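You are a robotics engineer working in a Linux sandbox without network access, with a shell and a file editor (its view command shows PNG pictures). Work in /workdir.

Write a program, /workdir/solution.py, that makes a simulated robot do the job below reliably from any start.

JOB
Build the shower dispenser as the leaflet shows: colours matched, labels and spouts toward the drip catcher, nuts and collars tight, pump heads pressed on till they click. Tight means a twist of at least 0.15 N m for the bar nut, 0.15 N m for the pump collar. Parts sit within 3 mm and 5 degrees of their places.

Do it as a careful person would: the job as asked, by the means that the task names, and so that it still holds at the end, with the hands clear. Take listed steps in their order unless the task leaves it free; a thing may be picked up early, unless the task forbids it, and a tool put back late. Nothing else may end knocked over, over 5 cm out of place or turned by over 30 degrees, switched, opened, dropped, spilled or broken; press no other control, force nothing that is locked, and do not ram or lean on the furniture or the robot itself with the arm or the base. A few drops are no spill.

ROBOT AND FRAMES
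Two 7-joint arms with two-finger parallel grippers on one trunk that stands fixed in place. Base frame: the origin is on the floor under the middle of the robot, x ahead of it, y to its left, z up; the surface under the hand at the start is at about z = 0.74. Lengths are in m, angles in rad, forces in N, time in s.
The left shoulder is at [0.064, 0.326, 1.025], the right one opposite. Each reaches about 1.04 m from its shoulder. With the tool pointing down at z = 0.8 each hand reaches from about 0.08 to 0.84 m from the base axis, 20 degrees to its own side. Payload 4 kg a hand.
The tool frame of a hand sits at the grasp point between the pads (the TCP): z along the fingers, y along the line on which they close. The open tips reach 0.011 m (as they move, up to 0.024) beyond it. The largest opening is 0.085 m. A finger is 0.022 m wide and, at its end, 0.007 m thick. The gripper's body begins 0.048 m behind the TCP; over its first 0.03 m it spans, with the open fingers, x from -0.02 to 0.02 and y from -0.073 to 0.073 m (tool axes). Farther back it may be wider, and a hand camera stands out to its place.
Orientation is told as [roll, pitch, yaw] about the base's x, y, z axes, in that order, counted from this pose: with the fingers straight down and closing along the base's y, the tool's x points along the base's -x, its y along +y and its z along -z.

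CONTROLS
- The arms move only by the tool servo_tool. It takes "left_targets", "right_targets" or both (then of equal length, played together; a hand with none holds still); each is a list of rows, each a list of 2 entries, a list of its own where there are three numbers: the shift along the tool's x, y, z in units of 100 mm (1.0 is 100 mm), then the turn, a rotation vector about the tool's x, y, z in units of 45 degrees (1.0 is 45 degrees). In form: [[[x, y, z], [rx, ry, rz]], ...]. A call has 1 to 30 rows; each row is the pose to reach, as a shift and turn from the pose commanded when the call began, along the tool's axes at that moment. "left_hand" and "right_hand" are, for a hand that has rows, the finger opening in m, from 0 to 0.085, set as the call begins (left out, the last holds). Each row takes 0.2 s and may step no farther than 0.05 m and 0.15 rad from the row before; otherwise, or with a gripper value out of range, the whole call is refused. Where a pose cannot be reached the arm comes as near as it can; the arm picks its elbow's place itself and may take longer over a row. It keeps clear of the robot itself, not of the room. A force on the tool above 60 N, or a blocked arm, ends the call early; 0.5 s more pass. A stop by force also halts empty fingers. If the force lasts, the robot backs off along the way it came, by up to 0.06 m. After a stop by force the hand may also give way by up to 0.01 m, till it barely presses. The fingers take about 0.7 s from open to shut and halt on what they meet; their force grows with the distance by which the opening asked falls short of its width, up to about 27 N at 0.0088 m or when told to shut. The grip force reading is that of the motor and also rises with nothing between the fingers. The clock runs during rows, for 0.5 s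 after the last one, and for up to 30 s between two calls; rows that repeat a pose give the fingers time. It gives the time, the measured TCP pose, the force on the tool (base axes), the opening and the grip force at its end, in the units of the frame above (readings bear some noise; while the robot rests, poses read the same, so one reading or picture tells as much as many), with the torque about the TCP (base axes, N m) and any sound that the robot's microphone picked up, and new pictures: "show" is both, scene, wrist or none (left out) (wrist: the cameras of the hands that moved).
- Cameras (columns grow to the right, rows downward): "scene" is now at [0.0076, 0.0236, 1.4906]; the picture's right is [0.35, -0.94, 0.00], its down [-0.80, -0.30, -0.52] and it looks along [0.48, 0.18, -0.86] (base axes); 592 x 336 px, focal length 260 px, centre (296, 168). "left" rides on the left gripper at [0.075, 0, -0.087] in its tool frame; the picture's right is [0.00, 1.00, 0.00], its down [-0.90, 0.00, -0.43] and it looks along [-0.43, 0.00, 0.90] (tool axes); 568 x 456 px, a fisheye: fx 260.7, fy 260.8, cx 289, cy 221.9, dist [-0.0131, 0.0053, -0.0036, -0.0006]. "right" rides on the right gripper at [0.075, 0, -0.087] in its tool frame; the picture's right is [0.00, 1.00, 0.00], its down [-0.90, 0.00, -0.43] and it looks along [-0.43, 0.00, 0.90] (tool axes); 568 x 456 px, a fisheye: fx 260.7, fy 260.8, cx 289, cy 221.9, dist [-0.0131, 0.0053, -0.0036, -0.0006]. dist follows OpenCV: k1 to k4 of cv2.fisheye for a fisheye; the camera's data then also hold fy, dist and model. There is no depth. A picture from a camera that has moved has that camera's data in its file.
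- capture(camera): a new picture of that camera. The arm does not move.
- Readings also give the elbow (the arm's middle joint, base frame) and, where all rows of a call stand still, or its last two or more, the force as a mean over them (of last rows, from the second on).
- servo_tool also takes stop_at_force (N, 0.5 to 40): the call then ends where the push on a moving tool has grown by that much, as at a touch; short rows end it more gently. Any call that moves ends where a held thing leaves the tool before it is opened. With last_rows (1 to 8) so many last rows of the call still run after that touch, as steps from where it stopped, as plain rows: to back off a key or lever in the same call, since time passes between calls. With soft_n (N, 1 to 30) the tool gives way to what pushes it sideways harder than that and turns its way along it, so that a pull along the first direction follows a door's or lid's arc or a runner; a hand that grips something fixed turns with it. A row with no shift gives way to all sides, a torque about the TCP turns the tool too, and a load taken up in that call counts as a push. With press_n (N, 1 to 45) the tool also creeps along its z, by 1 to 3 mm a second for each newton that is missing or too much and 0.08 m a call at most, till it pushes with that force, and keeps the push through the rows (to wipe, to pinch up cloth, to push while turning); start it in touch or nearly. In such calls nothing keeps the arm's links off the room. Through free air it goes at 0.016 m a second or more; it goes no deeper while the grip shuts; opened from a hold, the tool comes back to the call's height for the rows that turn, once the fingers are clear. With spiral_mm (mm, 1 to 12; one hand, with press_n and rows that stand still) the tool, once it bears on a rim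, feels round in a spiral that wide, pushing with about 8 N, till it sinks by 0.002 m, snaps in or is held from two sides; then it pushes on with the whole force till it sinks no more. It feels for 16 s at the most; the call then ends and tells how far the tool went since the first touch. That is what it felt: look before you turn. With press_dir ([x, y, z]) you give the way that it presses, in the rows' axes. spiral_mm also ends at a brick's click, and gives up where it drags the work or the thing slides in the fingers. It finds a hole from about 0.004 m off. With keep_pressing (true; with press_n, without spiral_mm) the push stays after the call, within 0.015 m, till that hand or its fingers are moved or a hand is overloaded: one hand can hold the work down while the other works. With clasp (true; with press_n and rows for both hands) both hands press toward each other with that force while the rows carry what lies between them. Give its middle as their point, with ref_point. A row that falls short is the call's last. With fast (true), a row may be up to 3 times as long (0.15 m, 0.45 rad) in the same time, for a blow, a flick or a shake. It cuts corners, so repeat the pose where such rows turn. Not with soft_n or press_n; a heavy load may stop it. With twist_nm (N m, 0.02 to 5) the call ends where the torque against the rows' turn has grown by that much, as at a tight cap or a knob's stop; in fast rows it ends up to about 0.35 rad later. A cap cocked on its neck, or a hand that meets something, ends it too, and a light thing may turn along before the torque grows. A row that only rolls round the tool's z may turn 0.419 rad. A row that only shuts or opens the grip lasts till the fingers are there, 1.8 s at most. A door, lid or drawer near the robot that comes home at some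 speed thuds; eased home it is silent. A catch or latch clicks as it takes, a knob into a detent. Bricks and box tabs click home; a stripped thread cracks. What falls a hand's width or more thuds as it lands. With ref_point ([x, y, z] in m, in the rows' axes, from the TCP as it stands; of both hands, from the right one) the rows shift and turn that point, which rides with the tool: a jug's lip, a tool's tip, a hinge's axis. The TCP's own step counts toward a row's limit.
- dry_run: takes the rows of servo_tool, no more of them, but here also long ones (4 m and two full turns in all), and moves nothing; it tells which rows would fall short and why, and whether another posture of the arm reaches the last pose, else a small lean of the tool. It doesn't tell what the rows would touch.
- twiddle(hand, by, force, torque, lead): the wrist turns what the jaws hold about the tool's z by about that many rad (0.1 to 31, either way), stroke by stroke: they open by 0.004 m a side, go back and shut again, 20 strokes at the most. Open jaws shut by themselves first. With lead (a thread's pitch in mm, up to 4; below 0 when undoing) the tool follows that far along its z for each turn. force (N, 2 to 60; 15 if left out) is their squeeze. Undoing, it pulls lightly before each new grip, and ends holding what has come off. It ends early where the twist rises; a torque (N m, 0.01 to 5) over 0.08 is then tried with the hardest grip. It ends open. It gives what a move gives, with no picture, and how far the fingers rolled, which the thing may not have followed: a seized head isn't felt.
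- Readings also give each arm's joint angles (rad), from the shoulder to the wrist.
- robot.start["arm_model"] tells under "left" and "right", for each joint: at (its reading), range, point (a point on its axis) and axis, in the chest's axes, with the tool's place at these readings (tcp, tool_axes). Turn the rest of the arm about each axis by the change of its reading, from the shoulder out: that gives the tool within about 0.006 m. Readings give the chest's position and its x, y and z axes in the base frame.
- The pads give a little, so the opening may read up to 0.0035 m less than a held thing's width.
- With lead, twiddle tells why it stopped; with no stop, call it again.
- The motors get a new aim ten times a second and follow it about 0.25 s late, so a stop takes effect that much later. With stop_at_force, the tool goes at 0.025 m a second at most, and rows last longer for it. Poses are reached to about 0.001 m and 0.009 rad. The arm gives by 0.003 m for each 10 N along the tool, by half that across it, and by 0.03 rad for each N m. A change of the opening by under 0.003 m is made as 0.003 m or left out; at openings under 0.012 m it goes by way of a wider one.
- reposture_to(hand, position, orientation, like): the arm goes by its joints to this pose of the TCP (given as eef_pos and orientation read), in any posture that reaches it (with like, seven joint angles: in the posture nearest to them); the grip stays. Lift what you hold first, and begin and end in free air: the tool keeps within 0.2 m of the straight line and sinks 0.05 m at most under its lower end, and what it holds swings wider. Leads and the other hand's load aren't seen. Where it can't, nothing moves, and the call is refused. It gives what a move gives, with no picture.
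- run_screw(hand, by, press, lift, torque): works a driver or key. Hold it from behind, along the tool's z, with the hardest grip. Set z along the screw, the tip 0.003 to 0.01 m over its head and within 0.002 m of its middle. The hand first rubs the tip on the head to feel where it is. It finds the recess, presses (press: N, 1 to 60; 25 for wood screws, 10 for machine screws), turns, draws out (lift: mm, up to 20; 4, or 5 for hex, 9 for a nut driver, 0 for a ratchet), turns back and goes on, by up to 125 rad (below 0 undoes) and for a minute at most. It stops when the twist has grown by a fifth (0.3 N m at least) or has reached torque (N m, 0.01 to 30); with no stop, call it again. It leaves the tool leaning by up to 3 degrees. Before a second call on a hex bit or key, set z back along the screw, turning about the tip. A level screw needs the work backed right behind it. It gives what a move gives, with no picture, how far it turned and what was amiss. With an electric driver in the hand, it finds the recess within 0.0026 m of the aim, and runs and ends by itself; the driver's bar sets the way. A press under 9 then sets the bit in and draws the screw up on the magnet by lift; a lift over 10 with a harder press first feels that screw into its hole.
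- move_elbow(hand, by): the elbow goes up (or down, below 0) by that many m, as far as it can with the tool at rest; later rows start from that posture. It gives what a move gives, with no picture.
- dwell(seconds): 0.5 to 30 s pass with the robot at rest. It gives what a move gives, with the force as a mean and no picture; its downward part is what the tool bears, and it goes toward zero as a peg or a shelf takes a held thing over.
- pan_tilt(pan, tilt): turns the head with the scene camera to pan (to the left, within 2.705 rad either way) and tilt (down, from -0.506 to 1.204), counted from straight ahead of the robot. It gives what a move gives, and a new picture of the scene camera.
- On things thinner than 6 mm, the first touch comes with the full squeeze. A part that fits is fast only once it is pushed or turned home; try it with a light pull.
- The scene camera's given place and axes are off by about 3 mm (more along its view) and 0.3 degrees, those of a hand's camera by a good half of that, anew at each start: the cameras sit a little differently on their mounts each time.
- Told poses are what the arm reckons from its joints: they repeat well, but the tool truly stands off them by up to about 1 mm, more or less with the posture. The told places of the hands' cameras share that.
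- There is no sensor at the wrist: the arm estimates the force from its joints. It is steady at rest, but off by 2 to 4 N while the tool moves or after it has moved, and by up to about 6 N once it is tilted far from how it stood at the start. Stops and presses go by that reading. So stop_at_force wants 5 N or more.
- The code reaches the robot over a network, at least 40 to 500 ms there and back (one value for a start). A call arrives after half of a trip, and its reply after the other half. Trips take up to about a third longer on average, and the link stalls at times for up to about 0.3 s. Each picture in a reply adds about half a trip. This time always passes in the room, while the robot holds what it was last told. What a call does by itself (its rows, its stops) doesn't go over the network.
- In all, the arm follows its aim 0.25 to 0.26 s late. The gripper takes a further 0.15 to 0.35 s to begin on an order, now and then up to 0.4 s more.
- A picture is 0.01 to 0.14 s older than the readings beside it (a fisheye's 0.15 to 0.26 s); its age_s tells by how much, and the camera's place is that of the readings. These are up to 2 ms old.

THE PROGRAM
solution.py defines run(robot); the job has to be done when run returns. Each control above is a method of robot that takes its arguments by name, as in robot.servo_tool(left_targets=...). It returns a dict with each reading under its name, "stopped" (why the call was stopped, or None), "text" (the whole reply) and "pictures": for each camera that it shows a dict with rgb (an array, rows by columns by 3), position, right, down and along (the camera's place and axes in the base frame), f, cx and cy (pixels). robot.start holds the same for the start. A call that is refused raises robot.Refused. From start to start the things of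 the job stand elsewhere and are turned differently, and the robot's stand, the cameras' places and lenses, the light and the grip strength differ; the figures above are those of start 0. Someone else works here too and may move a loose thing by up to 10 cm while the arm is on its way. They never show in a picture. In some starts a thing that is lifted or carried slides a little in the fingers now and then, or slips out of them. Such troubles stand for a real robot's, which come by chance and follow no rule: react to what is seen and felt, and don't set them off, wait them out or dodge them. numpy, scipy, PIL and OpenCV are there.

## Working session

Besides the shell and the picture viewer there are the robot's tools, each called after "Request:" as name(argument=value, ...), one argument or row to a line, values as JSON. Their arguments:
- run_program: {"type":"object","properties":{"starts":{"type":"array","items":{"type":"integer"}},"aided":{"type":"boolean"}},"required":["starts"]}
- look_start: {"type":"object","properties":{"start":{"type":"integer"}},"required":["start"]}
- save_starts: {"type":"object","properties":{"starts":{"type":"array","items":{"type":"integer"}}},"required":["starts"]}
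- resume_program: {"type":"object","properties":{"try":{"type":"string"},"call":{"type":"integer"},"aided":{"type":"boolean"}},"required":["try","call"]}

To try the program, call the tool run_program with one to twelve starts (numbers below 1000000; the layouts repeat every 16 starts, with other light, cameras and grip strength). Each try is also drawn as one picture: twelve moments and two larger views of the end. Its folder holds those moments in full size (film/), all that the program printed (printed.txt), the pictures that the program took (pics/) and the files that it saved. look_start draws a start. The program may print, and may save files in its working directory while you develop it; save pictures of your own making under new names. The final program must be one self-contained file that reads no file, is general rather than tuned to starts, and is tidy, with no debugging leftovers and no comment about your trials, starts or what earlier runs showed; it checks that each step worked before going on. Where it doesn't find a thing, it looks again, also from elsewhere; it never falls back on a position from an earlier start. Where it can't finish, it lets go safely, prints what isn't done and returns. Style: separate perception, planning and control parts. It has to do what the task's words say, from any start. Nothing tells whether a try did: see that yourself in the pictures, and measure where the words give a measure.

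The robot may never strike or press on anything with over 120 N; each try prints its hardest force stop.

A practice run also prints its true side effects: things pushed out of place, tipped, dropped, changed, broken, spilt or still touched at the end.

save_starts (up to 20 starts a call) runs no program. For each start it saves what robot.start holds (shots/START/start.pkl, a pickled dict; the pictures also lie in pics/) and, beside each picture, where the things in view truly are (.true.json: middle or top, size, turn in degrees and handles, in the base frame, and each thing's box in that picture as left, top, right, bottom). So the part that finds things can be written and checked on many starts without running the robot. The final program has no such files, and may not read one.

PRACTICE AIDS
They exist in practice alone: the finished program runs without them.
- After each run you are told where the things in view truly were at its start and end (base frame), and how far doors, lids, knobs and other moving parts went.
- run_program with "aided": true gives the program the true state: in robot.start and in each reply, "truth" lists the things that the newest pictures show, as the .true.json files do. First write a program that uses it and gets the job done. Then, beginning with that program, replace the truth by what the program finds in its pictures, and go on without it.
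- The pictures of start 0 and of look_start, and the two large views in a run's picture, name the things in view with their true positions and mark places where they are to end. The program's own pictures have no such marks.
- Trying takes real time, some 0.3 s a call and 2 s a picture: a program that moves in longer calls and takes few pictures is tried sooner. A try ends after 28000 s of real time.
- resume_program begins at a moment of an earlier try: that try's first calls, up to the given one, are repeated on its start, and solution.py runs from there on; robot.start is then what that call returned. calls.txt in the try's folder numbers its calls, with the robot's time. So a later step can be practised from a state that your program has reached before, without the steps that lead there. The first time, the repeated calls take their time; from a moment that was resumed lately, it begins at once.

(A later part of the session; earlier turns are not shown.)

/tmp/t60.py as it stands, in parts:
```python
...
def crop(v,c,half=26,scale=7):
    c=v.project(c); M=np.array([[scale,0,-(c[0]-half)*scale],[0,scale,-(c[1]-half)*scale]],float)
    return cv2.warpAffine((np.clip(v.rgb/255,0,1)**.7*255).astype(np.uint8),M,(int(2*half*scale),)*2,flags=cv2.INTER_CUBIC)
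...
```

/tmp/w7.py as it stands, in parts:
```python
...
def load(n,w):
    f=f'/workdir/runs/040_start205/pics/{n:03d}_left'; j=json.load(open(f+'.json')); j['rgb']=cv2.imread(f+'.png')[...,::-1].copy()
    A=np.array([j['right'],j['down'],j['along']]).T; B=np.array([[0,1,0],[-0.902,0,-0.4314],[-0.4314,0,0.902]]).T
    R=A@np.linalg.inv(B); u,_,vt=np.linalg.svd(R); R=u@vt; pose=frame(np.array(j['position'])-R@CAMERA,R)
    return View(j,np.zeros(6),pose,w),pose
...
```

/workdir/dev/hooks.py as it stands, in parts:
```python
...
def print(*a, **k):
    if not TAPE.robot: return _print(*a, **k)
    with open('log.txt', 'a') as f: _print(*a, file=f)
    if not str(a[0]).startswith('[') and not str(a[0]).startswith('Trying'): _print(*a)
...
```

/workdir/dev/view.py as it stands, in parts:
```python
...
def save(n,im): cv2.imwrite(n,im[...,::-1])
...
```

```bash
cd /workdir && cp solution.py old/final_042.py && ls runs/042_start212 runs/042_start212/film | head -40; cat runs/042_start216/printed.txt; ls start0 start0/pics; ls dev
```

```text
runs/042_start212:
calls.txt
film
film.png
pics
printed.txt
solution.py

runs/042_start212/film:
00_0s.png
01_49s.png
02_117s.png
03_149s.png
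04_210s.png
05_300s.png
06_445s.png
07_751s.png
08_1076s.png
09_1280s.png
10_1519s.png
11_1768s.png
Trying again: the nut slipped out of the fingers.
Trying again: the pump head slipped out of the fingers.
Trying again: the fingers were held up beside the pump head.
Trying again: the pump head was set down for a better grip.
start0:
pics

start0/pics:
000_left.json
000_left.png
000_right.json
000_right.png
000_scene.json
000_scene.png
base.py
build
cal.pkl
cal0.py
extra_drops.py
extra_inject.py
extra_inject2.py
extra_off.py
hooks.py
inhand.pkl
lib.py
lib2.py
lint.py
mont.py
py
replay.py
rs
show.py
sub.py
sum.py
t_offsets.py
t_survey.py
tape.py
view.py
```

View /workdir/runs/042_start212/film.png

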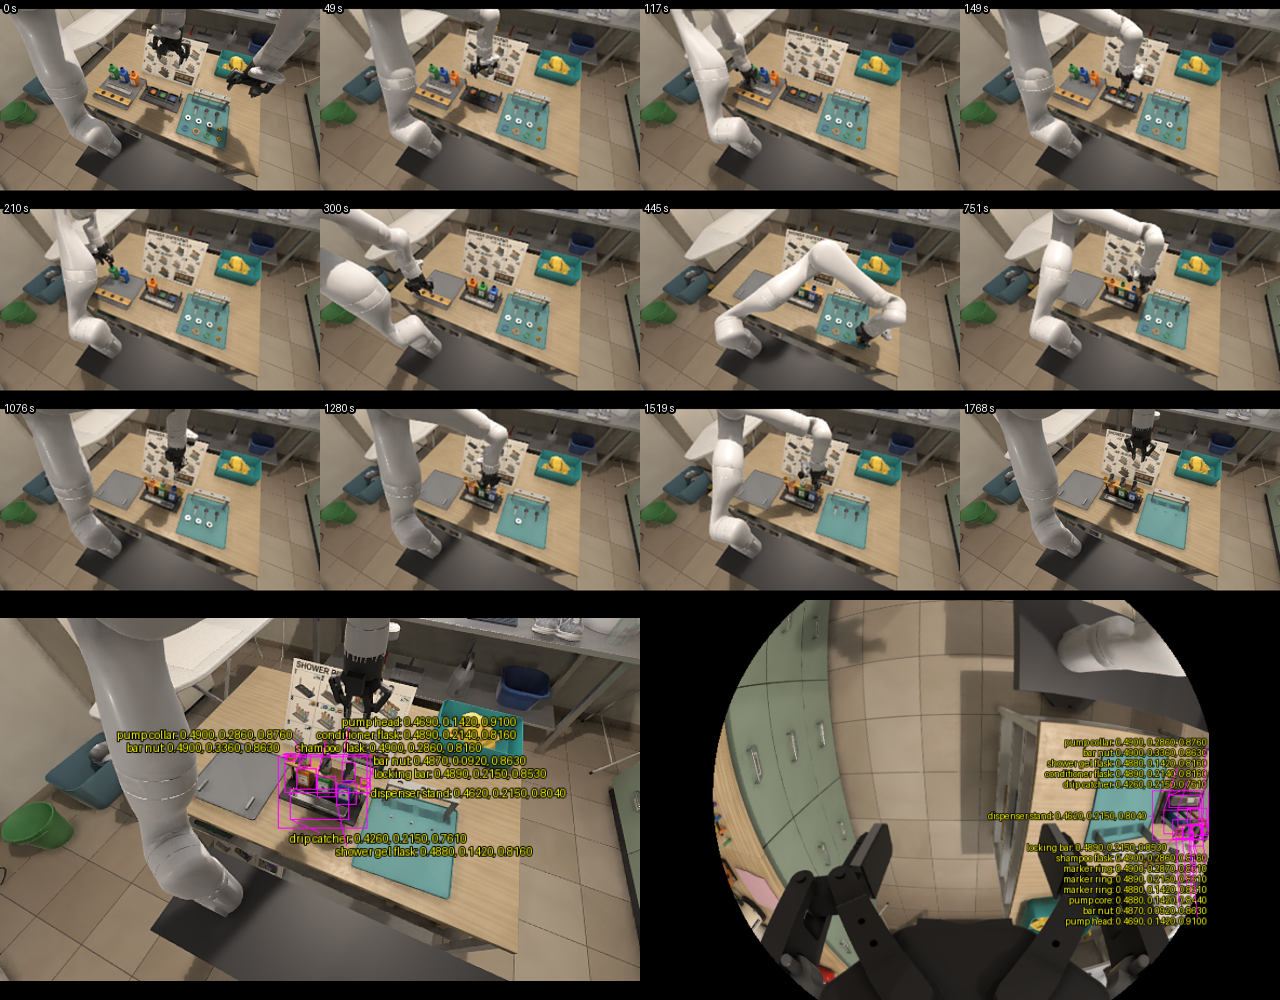

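View /workdir/runs/042_start216/film.png

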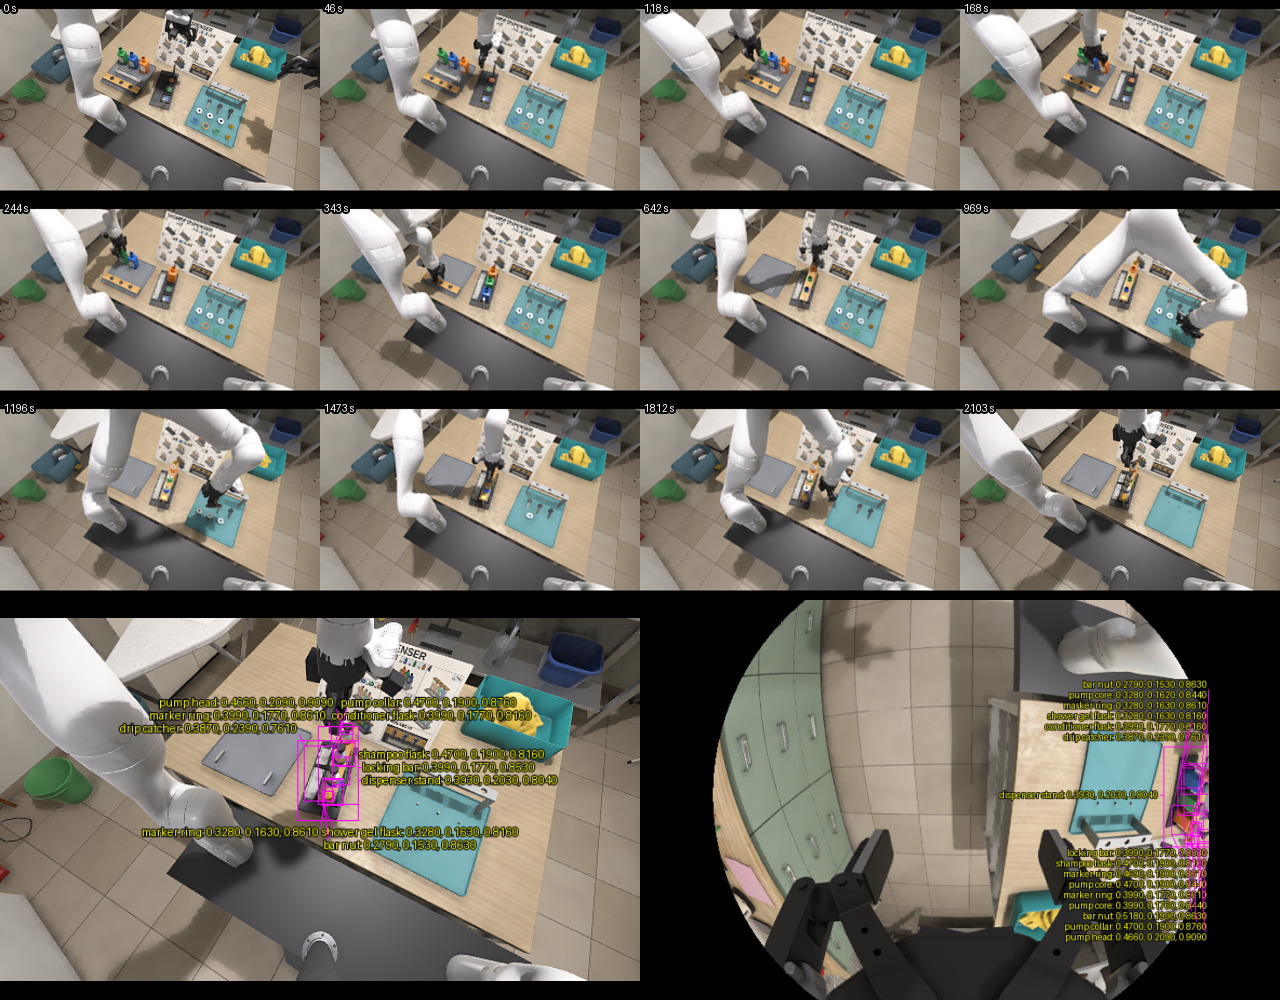

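View /workdir/runs/042_start222/film.png

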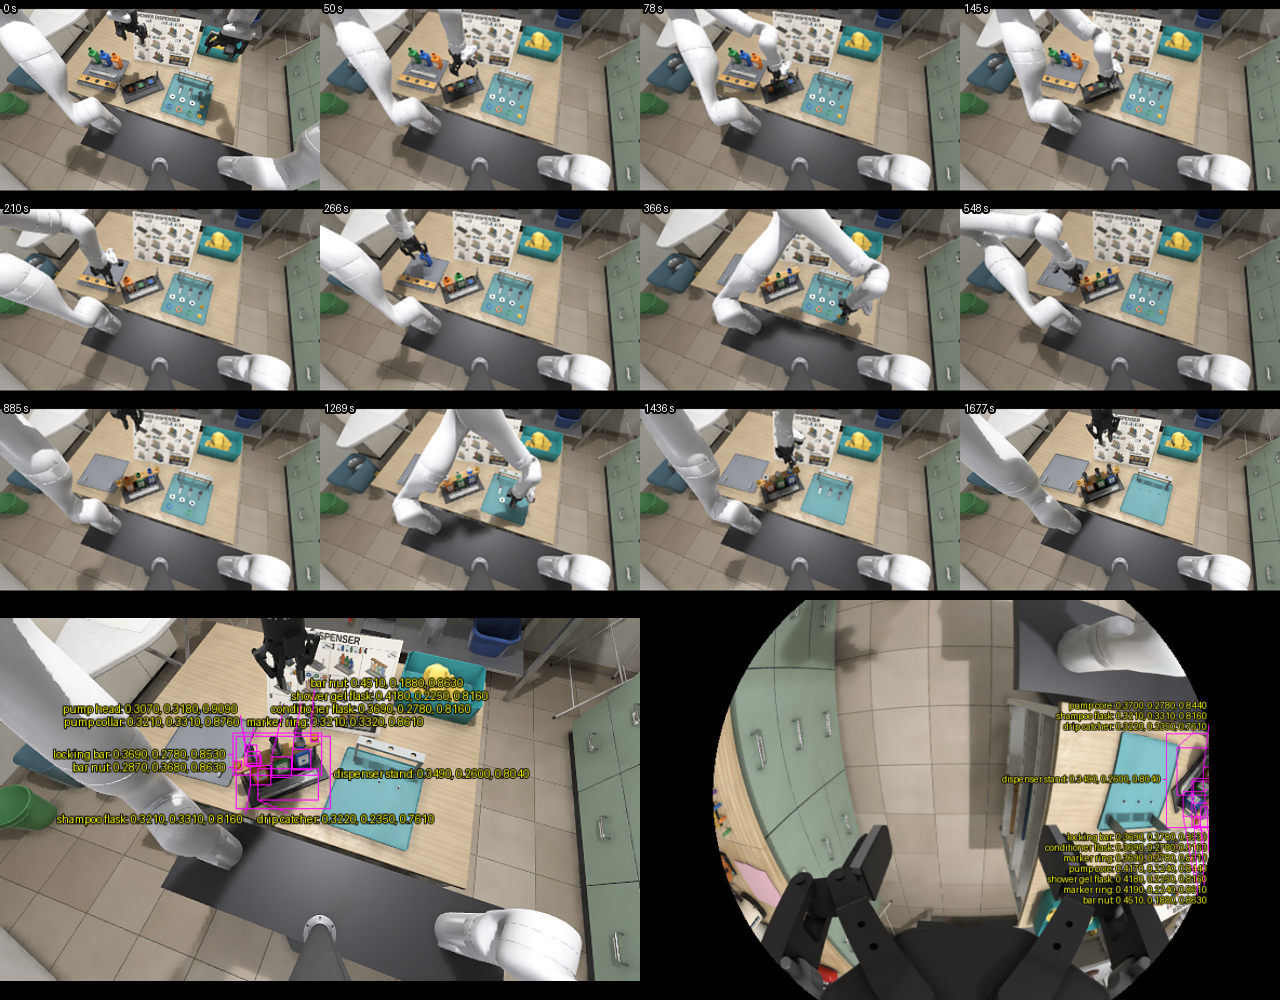

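```bash
cd /workdir && cat > /tmp/chk.py <<'EOF'
import numpy as np
D = {
212: dict(s=(.462,.215,-91), c=(.426,.215,89), b=(.489,.215,-91), f=[(.49,.286,-90),(.489,.214,-90),(.488,.142,-90)], n=[(.49,.336),(.487,.092)], h=(.469,.142,-90)),
213: dict(s=(.463,.141,-154), c=(.446,.173,-153), b=(.475,.117,-154), f=[(.539,.149,-153),(.475,.117,-153),(.411,.085,-153)], n=[(.584,.171),(.366,.063)], h=(.531,.166,-154)),
214: dict(s=(.484,.226,10), c=(.491,.191,-170), b=(.479,.252,-170), f=[(.409,.239,11),(.479,.253,10),(.551,.266,10)], n=[(.599,.275),(.359,.231)], h=(.483,.233,10)),
215: dict(s=(.436,.308,-92), c=(.399,.31,88), b=(.462,.308,88), f=[(.466,.379,-91),(.463,.308,-92),(.46,.235,-91)], n=[(.458,.185),(.467,.429)], h=(.446,.38,-92)),
216: dict(s=(.393,.203,-169), c=(.387,.239,-169), b=(.399,.177,-169), f=[(.47,.19,-169),(.399,.177,-169),(.328,.163,-170)], n=[(.518,.199),(.279,.153)], h=(.466,.209,-169)),
217: dict(s=(.448,.266,-128), c=(.419,.289,-128), b=(.47,.25,-128), f=[(.513,.306,-128),(.469,.249,-129),(.424,.193,-129)], n=[(.393,.153),(.544,.345)], h=(.498,.318,-129)),
218: dict(s=(.45,.217,-19), c=(.438,.183,161), b=(.46,.242,161), f=[(.392,.267,-19),(.46,.242,-18),(.528,.219,-18)], n=[(.575,.202),(.344,.283)], h=(.385,.248,-19)),
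219: dict(s=(.547,.278,12), c=(.555,.242,-168), b=(.542,.303,-168), f=[(.471,.289,13),(.541,.304,12),(.611,.319,13)], n=[(.422,.278),(.66,.33)], h=(.475,.27,13)),
220: dict(s=(.499,.219,83), c=(.535,.214,83), b=(.472,.222,83), f=[(.464,.15,84),(.473,.221,83),(.481,.293,84)], n=[(.487,.343),(.458,.101)], h=(.5,.291,83)),
221: dict(s=(.453,.206,88), c=(.488,.204,87), b=(.426,.207,87), f=[(.423,.135,89),(.426,.207,87),(.429,.279,87)], n=[(.421,.085),(.431,.329)], h=(.449,.278,87)),
222: dict(s=(.349,.26,-48), c=(.322,.235,132), b=(.369,.278,132), f=[(.321,.331,-48),(.369,.278,-48),(.418,.225,-48)], n=[(.451,.188),(.287,.368)], h=(.307,.318,-48)),
223: dict(s=(.516,.221,-165), c=(.507,.255,-165), b=(.524,.194,-165), f=[(.593,.213,-165),(.523,.194,-164),(.453,.176,-164)], n=[(.641,.225),(.405,.164)], h=(.589,.232,-165)),
}
for k,d in D.items():
    x,y,a=d['s']; r=np.radians(a); R=np.array([[np.cos(r),np.sin(r)],[-np.sin(r),np.cos(r)]])
    def L(p,sym=360):
        q=R@np.array([p[0]-x,p[1]-y])*1000
        t='' if len(p)<3 else ' %+d°'%((p[2]-a+sym/2)%sym-sym/2)
        return '(%4.0f,%4.0f%s)'%(q[0],q[1],t)
    print(k,'c',L(d['c'],180),'b',L(d['b'],180),'f',*[L(f) for f in d['f']],'n',*[L(n) for n in d['n']],'h',L(d['h']))
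EOF
python3 /tmp/chk.py
python3 - <<'EOF'
import glob
from PIL import Image, ImageDraw
ims=[]
for s in range(212,224):
    fs=sorted(glob.glob(f'/workdir/runs/042_start{s}/pics/*_left.png'))
    im=Image.open(fs[-1]).convert('RGB').crop((104,40,474,340))
    ImageDraw.Draw(im).text((4,4),f'{s} {fs[-1].split("/")[-1]}',fill=(255,255,0))
    ims.append(im)
W,H=ims[0].size
m=Image.new('RGB',(W*4,H*3))
for i,im in enumerate(ims): m.paste(im,((i%4)*W,(i//4)*H))
m.save('/tmp/a.png')
EOF
for s in 212 213 214 215 216 217 218 219 220 221 222 223; do echo -n "$s: "; grep -ci "snap" runs/042_start$s/calls.txt; done; tail -12 runs/042_start212/calls.txt | cut -c1-220
```

```text
212 c (   1, -36 +0°) b (  -0,  27 +0°) f ( -71,  27 +1°) (   1,  27 +1°) (  73,  27 +1°) n (-121,  26) ( 123,  27) h (  73,   8 +1°)
213 c (   1, -36 +1°) b (  -0,  27 +0°) f ( -72,  26 +1°) (  -0,  27 +1°) (  71,  28 +1°) n (-122,  26) ( 121,  28) h ( -72,   7 +0°)
214 c (   1, -36 +0°) b (  -0,  26 +0°) f ( -72,  26 +1°) (  -0,  27 +0°) (  73,  28 +0°) n ( 122,  28) (-122,  27) h (   0,   7 +0°)
215 c (  -1, -37 +0°) b (  -1,  26 +0°) f ( -72,  28 +1°) (  -1,  27 +0°) (  72,  27 +1°) n ( 122,  26) (-122,  27) h ( -72,   7 +0°)
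216 c (  -1, -36 +0°) b (  -1,  27 +0°) f ( -73,  27 +0°) (  -1,  27 +0°) (  71,  27 -1°) n (-122,  28) ( 121,  27) h ( -73,   8 +0°)
217 c (  -0, -37 +0°) b (  -1,  27 +0°) f ( -72,  27 +0°) (   0,  27 -1°) (  72,  26 -1°) n ( 123,  26) (-121,  27) h ( -72,   7 -1°)
218 c (  -0, -36 +0°) b (   1,  27 +0°) f ( -71,  28 +0°) (   1,  27 +1°) (  73,  27 +1°) n ( 123,  27) (-122,  28) h ( -72,   8 +0°)
219 c (   0, -37 +0°) b (   0,  25 +0°) f ( -72,  27 +1°) (  -0,  27 +0°) (  71,  27 +1°) n (-122,  26) ( 121,  27) h ( -72,   7 +1°)
220 c (  -1, -36 +0°) b (  -0,  27 +0°) f ( -73,  26 +1°) (  -1,  26 +0°) (  71,  27 +1°) n ( 122,  27) (-122,  26) h (  72,   8 +0°)
221 c (  -1, -35 -1°) b (   0,  27 -1°) f ( -72,  28 +1°) (   0,  27 -1°) (  72,  27 -1°) n (-122,  28) ( 122,  26) h (  72,   7 -1°)
222 c (   1, -37 +0°) b (   0,  27 +0°) f ( -71,  27 +0°) (   0,  27 +0°) (  72,  28 +0°) n ( 122,  28) (-122,  26) h ( -71,   8 +0°)
223 c (  -0, -35 +0°) b (  -1,  28 +0°) f ( -72,  28 +0°) (   0,  28 +1°) (  73,  27 +1°) n (-122,  28) ( 122,  26) h ( -73,   8 +0°)
212: 0
213: 0
214: 0
215: 0
216: 0
217: 0
218: 0
219: 0
220: 0
221: 0
222: 0
223: 0
462 1751.1 s servo_tool
463 1752.5 s servo_tool
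464 1754.0 s servo_tool
465 1755.6 s servo_tool
466 1757.2 s servo_tool
467 1758.3 s servo_tool
468 1760.3 s servo_tool
469 1761.8 s servo_tool
470 1763.2 s servo_tool
471 1764.0 s servo_tool
472 1766.0 s servo_tool
473 1767.7 s servo_tool
```

View /tmp/a.png

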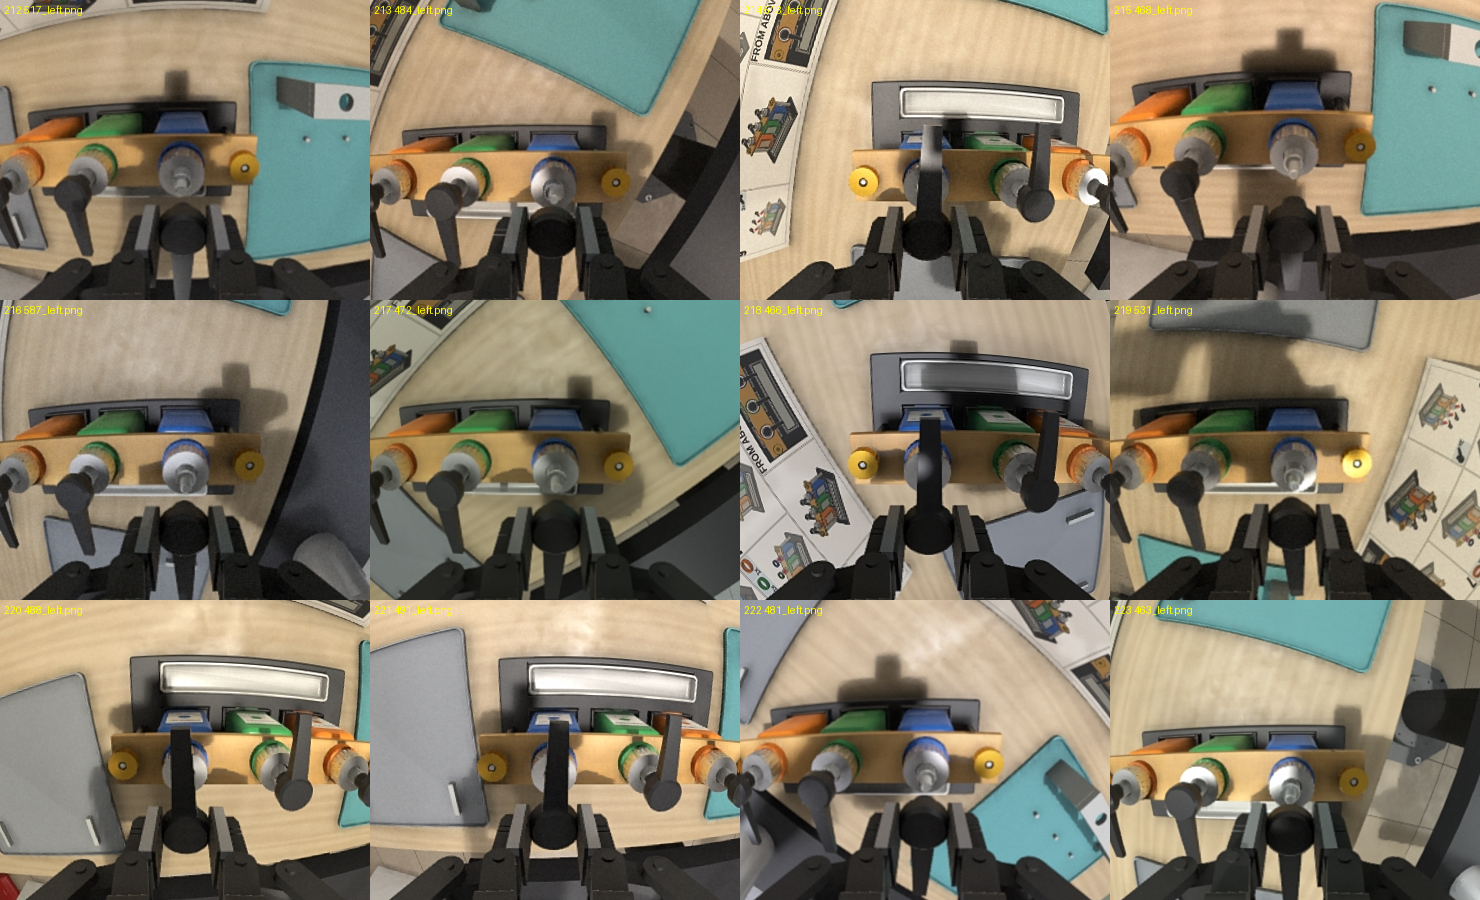

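```bash
cd /workdir && python3 - <<'EOF'
import glob, json, numpy as np
from PIL import Image, ImageDraw
S={212:(.462,.215),213:(.463,.141),214:(.484,.226),215:(.436,.308),216:(.393,.203),217:(.448,.266),218:(.45,.217),219:(.547,.278),220:(.499,.219),221:(.453,.206),222:(.349,.26),223:(.516,.221)}
ims=[]
for s in S:
    f=sorted(glob.glob(f'runs/042_start{s}/film/11_*.png'))[-1]
    im=Image.open(f).convert('RGB')
    js=sorted(glob.glob(f'runs/042_start{s}/pics/*_scene.json'))
    c=json.load(open(js[-1]))
    p=np.array([*S[s],0.84])-np.array(c['position'])
    z=p@np.array(c['along']); k=im.size[0]/592
    u=(c['cx']+c['f']*(p@np.array(c['right']))/z)*k; v=(c['cy']+c['f']*(p@np.array(c['down']))/z)*k
    r=55*k
    cr=im.crop((int(u-r),int(v-r*.85),int(u+r),int(v+r*.85))).resize((380,323),Image.LANCZOS)
    ImageDraw.Draw(cr).text((4,4),f'{s} {im.size}',fill=(255,255,0))
    ims.append(cr)
W,H=ims[0].size
m=Image.new('RGB',(W*4,H*3))
for i,im in enumerate(ims): m.paste(im,((i%4)*W,(i//4)*H))
m.save('/tmp/a.png')
EOF
grep -n "snap\|def run\|def finish\|def check\|print(" solution.py; cat runs/042_start2*/printed.txt | sort | uniq -c
```

```text
1684:        self.clicked |= any(sound in str(reply.get("heard")) for sound in ("snap", "click"))
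1820:    def check_load(self):
2168:    def check_grip(self, view):
2209:            print(f"Trying again: {setback}.")
2359:def run(robot):
2364:        print(f"Stopped: {trouble}. Not done: {', '.join(map(str, builder.steps))}.")
      1 Trying again: the bar slipped out of the fingers.
      1 Trying again: the collar slipped out of the fingers.
      1 Trying again: the fingers were held up beside the pump head.
      2 Trying again: the nut isn't where it was.
      1 Trying again: the nut slipped out of the fingers.
      6 Trying again: the pump head isn't where it was.
      1 Trying again: the pump head slipped out of the fingers.
      1 Trying again: the pump head was set down for a better grip.
      1 Trying again: the ring slipped out of the fingers.
      1 Trying again: the ring was set down for a better grip.
```

View /tmp/a.png

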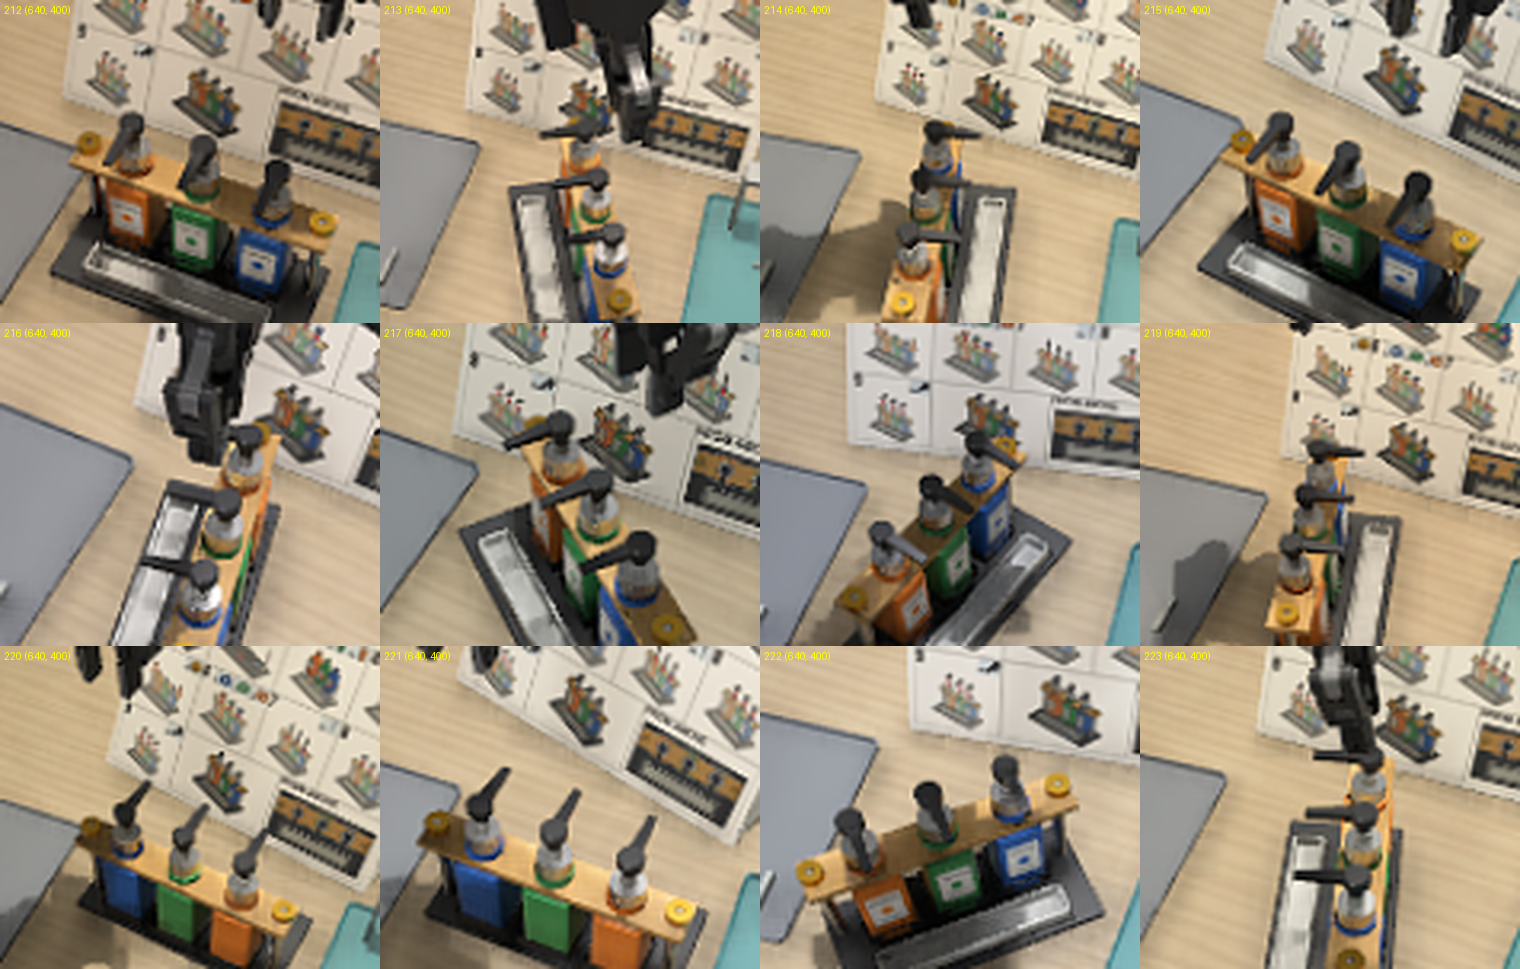

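```bash
cd /workdir && sed -n 1,400p src/f_job.py | grep -n "" | sed -n 1,330p
```

```text
1:
2:
3:class Carrier:
4:    """Moves the left hand, and what it holds, among the known things."""
5:
6:    TOUCH = 6.0     # the lightest touch that the arm feels reliably
7:
8:    def __init__(self, arm, scene):
9:        self.arm, self.scene, self.load = arm, scene, None
10:
11:    def bulk(self):
12:        """Points over the hand and its load, also where the load would be if it sagged."""
13:        points, load = bulk(self.arm.width, self.load), self.load
14:        if load and load.thing.kind.sag:
15:            down = self.arm.commanded.pose[:3, :3].T @ -UP
16:            sagged = carry(load.in_tool, load.thing.shape.skin) + load.thing.kind.sag * down
17:            return np.vstack([points, sagged])
18:        return points
19:
20:    def move(self, goal=None, **options):
21:        stopped = self.arm.move(goal, **options)
22:        self.check_load()
23:        if stopped:
24:            raise (OutOfReach if stopped == FELL_SHORT else Setback)(stopped)
25:
26:    def lower(self, goal, **options):
27:        """Feels its way to a goal; returns how far above it the hand was held up."""
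28:        left = self.arm.lower(goal, self.TOUCH, **options)
29:        self.check_load()
30:        return left
31:
32:    def check_load(self):
33:        if self.load and (self.arm.width < 0.004 or LOST_HOLD in (self.arm.reply["stopped"] or "")):
34:            thing, home, here, self.load = self.load.thing, self.load.home, self.arm.hand.position, None
35:            if thing.kind is CORES and home is not None and spacing(here, home[:3, 3]) < 0.03:
36:                thing.pose = home       # it may have slid back into the rack
37:            else:
38:                thing.pose, thing.fallen, thing.strayed = upright(at_height(here, TRAY)), True, True
39:            raise Setback(f"the {thing.kind.name} slipped out of the fingers")
40:
41:    def travel(self, goal, **options):
42:        """Goes up, over and down to a goal."""
43:        if goal is None:
44:            raise OutOfReach("the place is out of reach")
45:        points = np.vstack([self.bulk(), bulk(options.get("opening", self.arm.width))])
46:        *way, last = self.scene.planner().route(points, self.arm.commanded, goal)
47:        for hand in way:
48:            self.move(hand)
49:        if last is goal:
50:            return self.move(goal, **options)
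51:        self.move(last, opening=options.pop("opening", None))
52:        if self.lower(goal) > 0.002:
53:            raise Setback("something is in the hand's way")
54:        if options:
55:            self.move(**options)
56:
57:    def rise(self):
58:        """Takes the hand up clear of everything, or as far as the arm goes."""
59:        with suppress(OutOfReach):
60:            self.move(self.arm.commanded.at_height(max(self.arm.hand.position[2], 1.1)))
61:
62:    def untangle(self):
63:        """Puts the arm right if it has swung over into another posture."""
64:        if self.arm.tangled():
65:            self.rise()
66:            self.arm.unwind()
67:            self.check_load()
68:
69:    def take(self, grasp):
70:        """Comes down round a thing from just over it, and grips it."""
71:        load, hand = grasp.load, hand_of(grasp.pose, self.arm.commanded.yaw)
72:        thing, rough = load.thing, load.thing.fallen or load.makeshift
73:        self.move(hand.at_height(self.arm.commanded.position[2]))
74:        if self.lower(hand) > (0.004 if rough else 0.002):
75:            raise Setback(f"the fingers were held up beside the {thing.kind.name}")
76:        self.move(opening=0.0, hold=4)
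77:        if abs(self.arm.width - load.span) > (0.3 * load.span if rough else 0.003):
78:            self.move(opening=grasp.opening, hold=4)
79:            thing.strayed = thing.fallen or thing.kind is CORES
80:            raise Setback(f"the fingers missed the {thing.kind.name}")
81:        in_tool = between_pads(load.in_tool, inverse(self.arm.hand.pose) @ thing.pose)
82:        home = None if rough or thing.kind is HEADS else thing.pose     # not back on a peg
83:        self.load, thing.pose = load._replace(in_tool=in_tool, home=home), None
84:
85:    def insert(self, goal):
86:        """Lowers the load onto a seat, feeling round where it is held up."""
87:        kind, floor = self.load.thing.kind, goal.position[2] - 0.002
88:        self.arm.clicked = False
89:        if self.lower(goal.at_height(floor), step=0.0025) - 0.002 > kind.caught:
90:            self.arm.feel_round(8, 2.5)
91:            self.check_load()
92:            if self.lower(self.arm.commanded.at_height(floor), step=0.0025) - 0.003 > kind.caught:
93:                raise Setback(f"the {kind.name} doesn't go onto its seat")
94:
95:    def press_home(self, height):
96:        """Pushes the load down to its click by aiming ever deeper; the arm's give sets the force."""
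97:        for depth in (0.0015, 0.004, 0.0065, 0.0095, 0.013):
98:            self.move(self.arm.commanded.at_height(height - depth), step=0.001, hold=1)
99:            if self.arm.clicked:
100:                return self.move(self.arm.commanded.at_height(height))
101:        raise Setback(f"the {self.load.thing.kind.name} doesn't click")
102:
103:    def let_go(self, pose):
104:        """Opens the fingers; the load is expected to settle at the pose."""
105:        load, self.load = self.load, None
106:        load.thing.pose = pose
107:        self.move(opening=min(max(load.span, self.arm.width) + LEAVING, WIDEST), hold=4)
108:
109:    def put_down(self, pose):
110:        hand = self.scene.reach.hand(pose @ inverse(self.load.in_tool))
111:        self.travel(hand.raised(0.025))
112:        self.lower(hand.raised(-0.008))
113:        self.let_go(pose)
114:
115:    def set_aside(self):
116:        """Puts the load down in the open, as near upright as its grip allows."""
117:        thing = self.load.thing
118:        cost, pose = self.scene.planner().landing(self.load, self.scene.places())
119:        if np.isinf(cost):
120:            raise Setback(f"there is no room to set the {thing.kind.name} down")
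121:        thing.fallen = True
122:        self.put_down(pose)
123:
124:    def put_back(self):
125:        """Puts the load down, so that it can be taken afresh."""
126:        if self.load.home is None:
127:            self.set_aside()
128:        else:
129:            self.put_down(self.load.home)
130:
131:    def abandon(self):
132:        """Sets the load down on whatever is under it."""
133:        self.lower(self.arm.commanded.at_height(TABLE))
134:        self.let_go(self.arm.hand.pose @ self.load.in_tool)
135:
136:
137:# =============================================================================
138:# Looking: which pictures to take, and what they mean for the scene
139:# =============================================================================
140:
141:class Scout:
142:    """Takes pictures and keeps the scene up to date."""
143:
144:    def __init__(self, carrier):
145:        self.carrier, self.arm, self.scene = carrier, carrier.arm, carrier.scene
146:        self.reach, self.stand = self.scene.reach, self.scene.stand
147:        self.mount = np.zeros(6)
148:
149:    def look(self, hand, near=False, **options):
150:        """The view from a pose; a near one is reached in a straight line."""
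151:        (self.carrier.move if near else self.carrier.travel)(hand, hold=2, show="wrist", **options)
152:        pose, load = self.arm.hand.pose, self.carrier.load
153:        held = load and (load.thing.shape, pose @ load.in_tool)
154:        return View(self.arm.reply["pictures"]["left"], self.mount, pose, self.arm.width, held)
155:
156:    def take_stock(self, views, low, high, things):
157:        """Confirms the things where they were, or else finds them in the area."""
158:        for thing in things:
159:            found = thing.pose is not None and sighted(views, thing, thing.pose, 0.005)
160:            thing.pose = settled(views, thing, found.pose) if found and found.score > FOUND else None
161:        plan = Plan(views, low, high)
162:        for thing in things:
163:            if thing.pose is None and thing.kind is not CORES:  # which stand only in their rack
164:                found = discover(plan, thing, self.scene.known())
165:                thing.pose = settled(views, thing, found.pose) if found else None
166:
167:    def survey(self, things):
168:        """Looks over the whole table for those of the things that aren't found, and
169:        again from elsewhere if need be. Returns the last views."""
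170:        views = []
171:        for shift in ((0, 0), (0, 0.10), (0.05, -0.06)):
172:            missing = [thing for thing in things if thing.pose is None]
173:            if missing:
174:                views = [self.look(hand) for hand in survey_hands(shift) if self.reach.allows(hand)]
175:                self.take_stock(views, *TABLE_AREA, missing)
176:        for thing in things:
177:            if thing.pose is None:
178:                raise Impasse(f"the {thing.kind.name} isn't to be seen")
179:        return views
180:
181:    def views_over(self, places, floor):
182:        """Views with the camera over those of the places that the arm gets to, the TCP
183:        no lower than the floor."""
184:        planner, points, views = self.scene.planner(), self.carrier.bulk(), []
185:        for place in places:
186:            with suppress(OutOfReach):
187:                views.append(self.look(planner.overlook(place, points, floor)))
188:        return views
189:
190:    def find_again(self, thing):
191:        """Looks for a thing round its last place, upright or fallen, then everywhere."""
192:        last = thing.pose
193:        if last is not None and not thing.fallen:
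194:            centre, span = thing.position, 0.13 + thing.shape.radius
195:            views = self.views_over(places_round(self.reach, centre, 0.07), 0.99)
196:            self.take_stock(views, centre - span, centre + span, [thing])
197:        elif thing.fallen and not thing.strayed and self.examine(thing):
198:            return
199:        if last is not None and thing.kind.rescue and (thing.fallen or thing.pose is None):
200:            centre, bounds = carry(last, thing.shape.middle)[:2], self.scene.bounds()
201:            thing.strayed = True
202:            if self.find_fallen(thing, np.clip([centre - 0.19, centre + 0.19], *bounds)):
203:                return
204:            thing.pose, thing.fallen, thing.hunts = None, False, thing.hunts + 1
205:            if thing.hunts > 3:
206:                raise Impasse(f"the {thing.kind.name} is lost")
207:            if self.find_fallen(thing, bounds):
208:                return
209:            thing.pose, thing.fallen = None, False
210:        try:
211:            self.survey([thing])
212:        except Impasse:
213:            thing.pose = last
214:            raise
215:        if thing.strayed:
216:            self.examine(thing)
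217:
218:    def search(self, thing, views, area, floors, knots, guesses=()):
219:        """The fits of a fallen part among the known things, the best first."""
220:        planner, rescue = self.scene.planner(but=thing), thing.kind.rescue
221:
222:        def possible(pose):
223:            return (carry(pose, rescue.solid.middle)[0] < self.reach.back
224:                    and planner.relief.could_bear(thing.shape, pose))
225:
226:        for view in views:
227:            view.ignore(planner.things, planner.relief)
228:        guesses = [*guesses, *fallen_guesses(views, rescue, area, floors, planner.relief, knots)]
229:        return discover_fallen(views, thing, guesses, possible)
230:
231:    def find_fallen(self, thing, area):
232:        """Searches an area for a part that may lie any way up. Returns whether it was found."""
233:        rescue, thing.pose = thing.kind.rescue, None
234:        floors = [TRAY + 0.003, *(TABLE + perch for perch in rescue.perches)]
235:        views, margin = self.views_over(places_over(*area), 0.99), rescue.solid.radius / 2
236:        for found in self.search(thing, views, area + [[-margin], [margin]], floors, 2 + len(views) // 3)[:3]:
237:            thing.pose = found.pose
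238:            if self.examine(thing):
239:                return True
240:        return False
241:
242:    def examine(self, thing):
243:        """Looks closely at how a fallen part lies. Returns whether it is there."""
244:        size, middle = thing.kind.rescue.solid.radius, thing.middle
245:        foot = carry(thing.pose, thing.shape.hull)[:, 2].min()
246:        places = [middle, *places_round(self.reach, middle, 0.06 + 0.2 * size)]
247:        views = self.views_over(places, middle[2] + 0.04 + size)
248:        nearby = [frame((x, y, 0)) @ thing.pose for x, y in product((0, -0.006, 0.006), repeat=2)]
249:        fits = self.search(thing, views, (middle - 0.03 - size, middle + 0.03 + size), [foot], 2, nearby)
250:        if not fits or fits[0].all_round < (0.42 if thing.strayed else 0.35):
251:            return False
252:        thing.pose, thing.fallen = true_lie(views, thing, fits[0], self.scene.planner(but=thing).relief)
253:        thing.strayed = False
254:        return True
255:
256:    def find_trays(self, views):
257:        """Finds the trays under the bar and the rack. The leaflet stands behind them."""
258:        bar = next(thing for thing in self.scene.loose if thing.kind is BARS)
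259:        for tray, content in zip(self.scene.trays, (bar, self.scene.rack)):
260:            found = discover(Plan(views, content.position - 0.3, content.position + 0.3), tray, [])
261:            tray.pose = found and settled(views, tray, found.pose)
262:        self.reach.back = 0.03 + max(carry(thing.pose, thing.shape.hull)[:, 0].max()
263:                                     for thing in self.scene.planner().things)
264:
265:    def calibrate(self):
266:        """Measures the camera's mount on the stand's dots. Returns their colours."""
267:        high, low = calibration_hands(self.reach, self.stand.pose)
268:        views = [self.look(hand) for hand in high]
269:        found = None
270:        if views and sighted(views[-1:], self.stand, self.stand.pose, 0.008):
271:            self.carrier.travel(low[0])
272:            views += [self.look(hand, near=True) for hand in low]
273:            found = calibrate(views, self.stand.pose)
274:        if not found:
275:            self.find_again(self.stand)
276:            raise Setback("the stand's dots aren't clear")
277:        self.mount, self.stand.pose = found
278:        colours = [colour_at(views, self.stand.pose @ frame((x, 0, 0)), 0.010, 0.012) for x in POCKETS]
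279:        if set(colours) != set(COLOURS):
280:            raise Setback("the colours of the stand's dots aren't clear")
281:        return colours
282:
283:    def find_everything(self):
284:        """Finds the stand, calibrates on it, and then finds the parts. Returns the
285:        colours of the stand's dots."""
286:        views = self.survey([self.stand])
287:        colours = persist(self.calibrate)
288:        for view in views:
289:            view.remount(self.mount)
290:        parts = [self.scene.rack, *self.scene.loose]
291:        self.take_stock(views, *TABLE_AREA, parts)
292:        self.survey(parts)
293:        self.find_trays(views)
294:        self.scene.unpack_rack()
295:        return colours
296:
297:    def sight(self, views, thing, reach):
298:        """The fit of a loose thing near its pose, if it is there. A core may melt into its
299:        rack, and is then placed by the rack until the fingers have missed it."""
300:        found, rack = sighted(views, thing, thing.pose, reach), self.scene.rack
301:        if found or thing.kind is not CORES or thing.strayed:
302:            return end_to_end(views, thing.kind, found)
303:        found = fit(views, rack.shape, rack.pose, sliding(rack.shape, 0.003))
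304:        hole = min(RACK_HOLES, key=lambda hole: spacing(carry(rack.pose, hole), thing.position))
305:        return found._replace(pose=found.pose @ frame(hole)) if found.score > SEEN else None
306:
307:    def spot(self, thing):
308:        """Brings a loose thing's pose up to date, wherever it now is. Returns a fresh
309:        view of it from above, unless it lies fallen."""
310:        for _ in range(3):
311:            if thing.pose is not None and not thing.fallen:
312:                aside = 0.04 * heading(self.reach.middle_yaw(thing.position) + TURN / 4)
313:                point = thing.position + aside * (thing.kind is CORES)
314:                opening = thing.kind.span + TAKING
315:                view = self.look(self.scene.planner().overlook(point, bulk(opening)), opening=opening)
316:                found = self.sight([view], thing, 0.006)
317:                if found:
318:                    thing.pose = frame(at_height(found.pose[:3, 3], thing.position[2]), found.pose[:3, :3])
319:                    return view
320:            self.find_again(thing)
321:            if thing.fallen:
322:                return None
323:        raise Setback(f"the {thing.kind.name} can't be made out")
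324:
325:    def find_label(self, flask):
326:        """Turns the flask's frame so that the label is its front."""
327:        faces = [flask.pose @ upright((0, 0, 0), k * TURN / 4) for k in range(4)]
328:        for pose in sorted(faces, key=lambda pose: -pose[:3, 1] @ (flask.position - self.arm.shoulder)):
329:            hand = self.scene.planner().overlook(carry(pose, (0, -0.11, 0)), self.carrier.bulk(),
330:                                                 yaw=yaw_of(pose) + TURN / 4)
```

```bash
cd /workdir && ls runs/042_start212/pics | grep png | tail -60 | tr '\n' ' '; echo; awk '{print $1,$2,$4}' runs/042_start212/calls.txt | tail -110 | tr '\n' ';'; cat /tmp/pics.py
```

```text
291_left.png 294_left.png 295_left.png 297_left.png 302_left.png 303_left.png 309_left.png 312_left.png 313_left.png 314_left.png 319_left.png 320_left.png 326_left.png 329_left.png 330_left.png 333_left.png 338_left.png 340_left.png 346_left.png 349_left.png 356_left.png 359_left.png 363_left.png 366_left.png 371_left.png 374_left.png 378_left.png 381_left.png 388_left.png 391_left.png 395_left.png 398_left.png 403_left.png 405_left.png 412_left.png 415_left.png 422_left.png 425_left.png 429_left.png 432_left.png 434_left.png 437_left.png 445_left.png 447_left.png 458_left.png 461_left.png 466_left.png 468_left.png 480_left.png 483_left.png 485_left.png 489_left.png 491_left.png 494_left.png 498_left.png 502_left.png 506_left.png 510_left.png 515_left.png 517_left.png 
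364 1448.0 servo_tool;365 1449.4 servo_tool;366 1450.6 servo_tool;367 1453.4 servo_tool;368 1518.8 twiddle;369 1545.8 twiddle;370 1547.3 servo_tool;371 1548.7 servo_tool;372 1550.3 servo_tool;373 1551.6 servo_tool;374 1553.9 servo_tool;375 1557.7 servo_tool;376 1560.0 servo_tool;377 1561.2 servo_tool;378 1563.9 servo_tool;379 1570.2 servo_tool;380 1571.4 servo_tool;381 1574.9 servo_tool;382 1578.1 servo_tool;383 1580.8 servo_tool;384 1587.0 servo_tool;385 1588.3 servo_tool;386 1589.3 servo_tool;387 1591.3 servo_tool;388 1593.5 servo_tool;389 1595.3 servo_tool;390 1598.0 servo_tool;391 1599.0 servo_tool;392 1600.2 servo_tool;393 1601.6 servo_tool;394 1603.0 servo_tool;395 1604.5 servo_tool;396 1606.5 servo_tool;397 1607.8 servo_tool;398 1610.6 servo_tool;399 1612.3 servo_tool;400 1613.1 servo_tool;401 1615.1 servo_tool;402 1616.8 servo_tool;403 1619.5 servo_tool;404 1622.3 servo_tool;405 1623.5 servo_tool;406 1626.1 servo_tool;407 1632.3 servo_tool;408 1633.6 servo_tool;409 1634.6 servo_tool;410 1636.6 servo_tool;411 1639.0 servo_tool;412 1640.8 servo_tool;413 1643.8 servo_tool;414 1644.9 servo_tool;415 1646.3 servo_tool;416 1647.9 servo_tool;417 1649.8 servo_tool;418 1650.9 servo_tool;419 1652.9 servo_tool;420 1654.4 servo_tool;421 1655.8 servo_tool;422 1656.6 servo_tool;423 1658.6 servo_tool;424 1659.8 servo_tool;425 1661.8 servo_tool;426 1664.6 servo_tool;427 1665.8 servo_tool;428 1668.3 servo_tool;429 1674.5 servo_tool;430 1675.7 servo_tool;431 1677.3 servo_tool;432 1679.8 servo_tool;433 1682.0 servo_tool;434 1688.2 servo_tool;435 1689.5 servo_tool;436 1691.1 servo_tool;437 1693.2 servo_tool;438 1694.3 servo_tool;439 1699.1 servo_tool;440 1700.4 servo_tool;441 1702.0 servo_tool;442 1703.0 servo_tool;443 1707.9 servo_tool;444 1709.1 servo_tool;445 1710.7 servo_tool;446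 1711.9 servo_tool;447 1716.8 servo_tool;448 1718.0 servo_tool;449 1719.5 servo_tool;450 1720.7 servo_tool;451 1721.7 servo_tool;452 1722.9 servo_tool;453 1732.0 servo_tool;454 1733.2 servo_tool;455 1739.4 servo_tool;456 1740.7 servo_tool;457 1741.7 servo_tool;458 1743.7 servo_tool;459 1745.9 servo_tool;460 1747.9 servo_tool;461 1749.9 servo_tool;462 1751.1 servo_tool;463 1752.5 servo_tool;464 1754.0 servo_tool;465 1755.6 servo_tool;466 1757.2 servo_tool;467 1758.3 servo_tool;468 1760.3 servo_tool;469 1761.8 servo_tool;470 1763.2 servo_tool;471 1764.0 servo_tool;472 1766.0 servo_tool;473 1767.7 servo_tool;import sys,cv2,json,numpy as np
run=sys.argv[1]; cols=int(sys.argv[2]); ims=[]
for n in sys.argv[3:]:
    f=f'/workdir/runs/{run}/pics/{int(n):03d}_left'
    im=cv2.imread(f+'.png')[:400]; j=json.load(open(f+'.json'))
    cv2.putText(im,f"{n} {np.round(j['position'],3)}",(3,14),0,0.5,(255,255,0),1); ims.append(im)
while len(ims)%cols: ims.append(ims[0]*0)
cv2.imwrite('/tmp/a.png',np.vstack([np.hstack(ims[k:k+cols]) for k in range(0,len(ims),cols)]))
```

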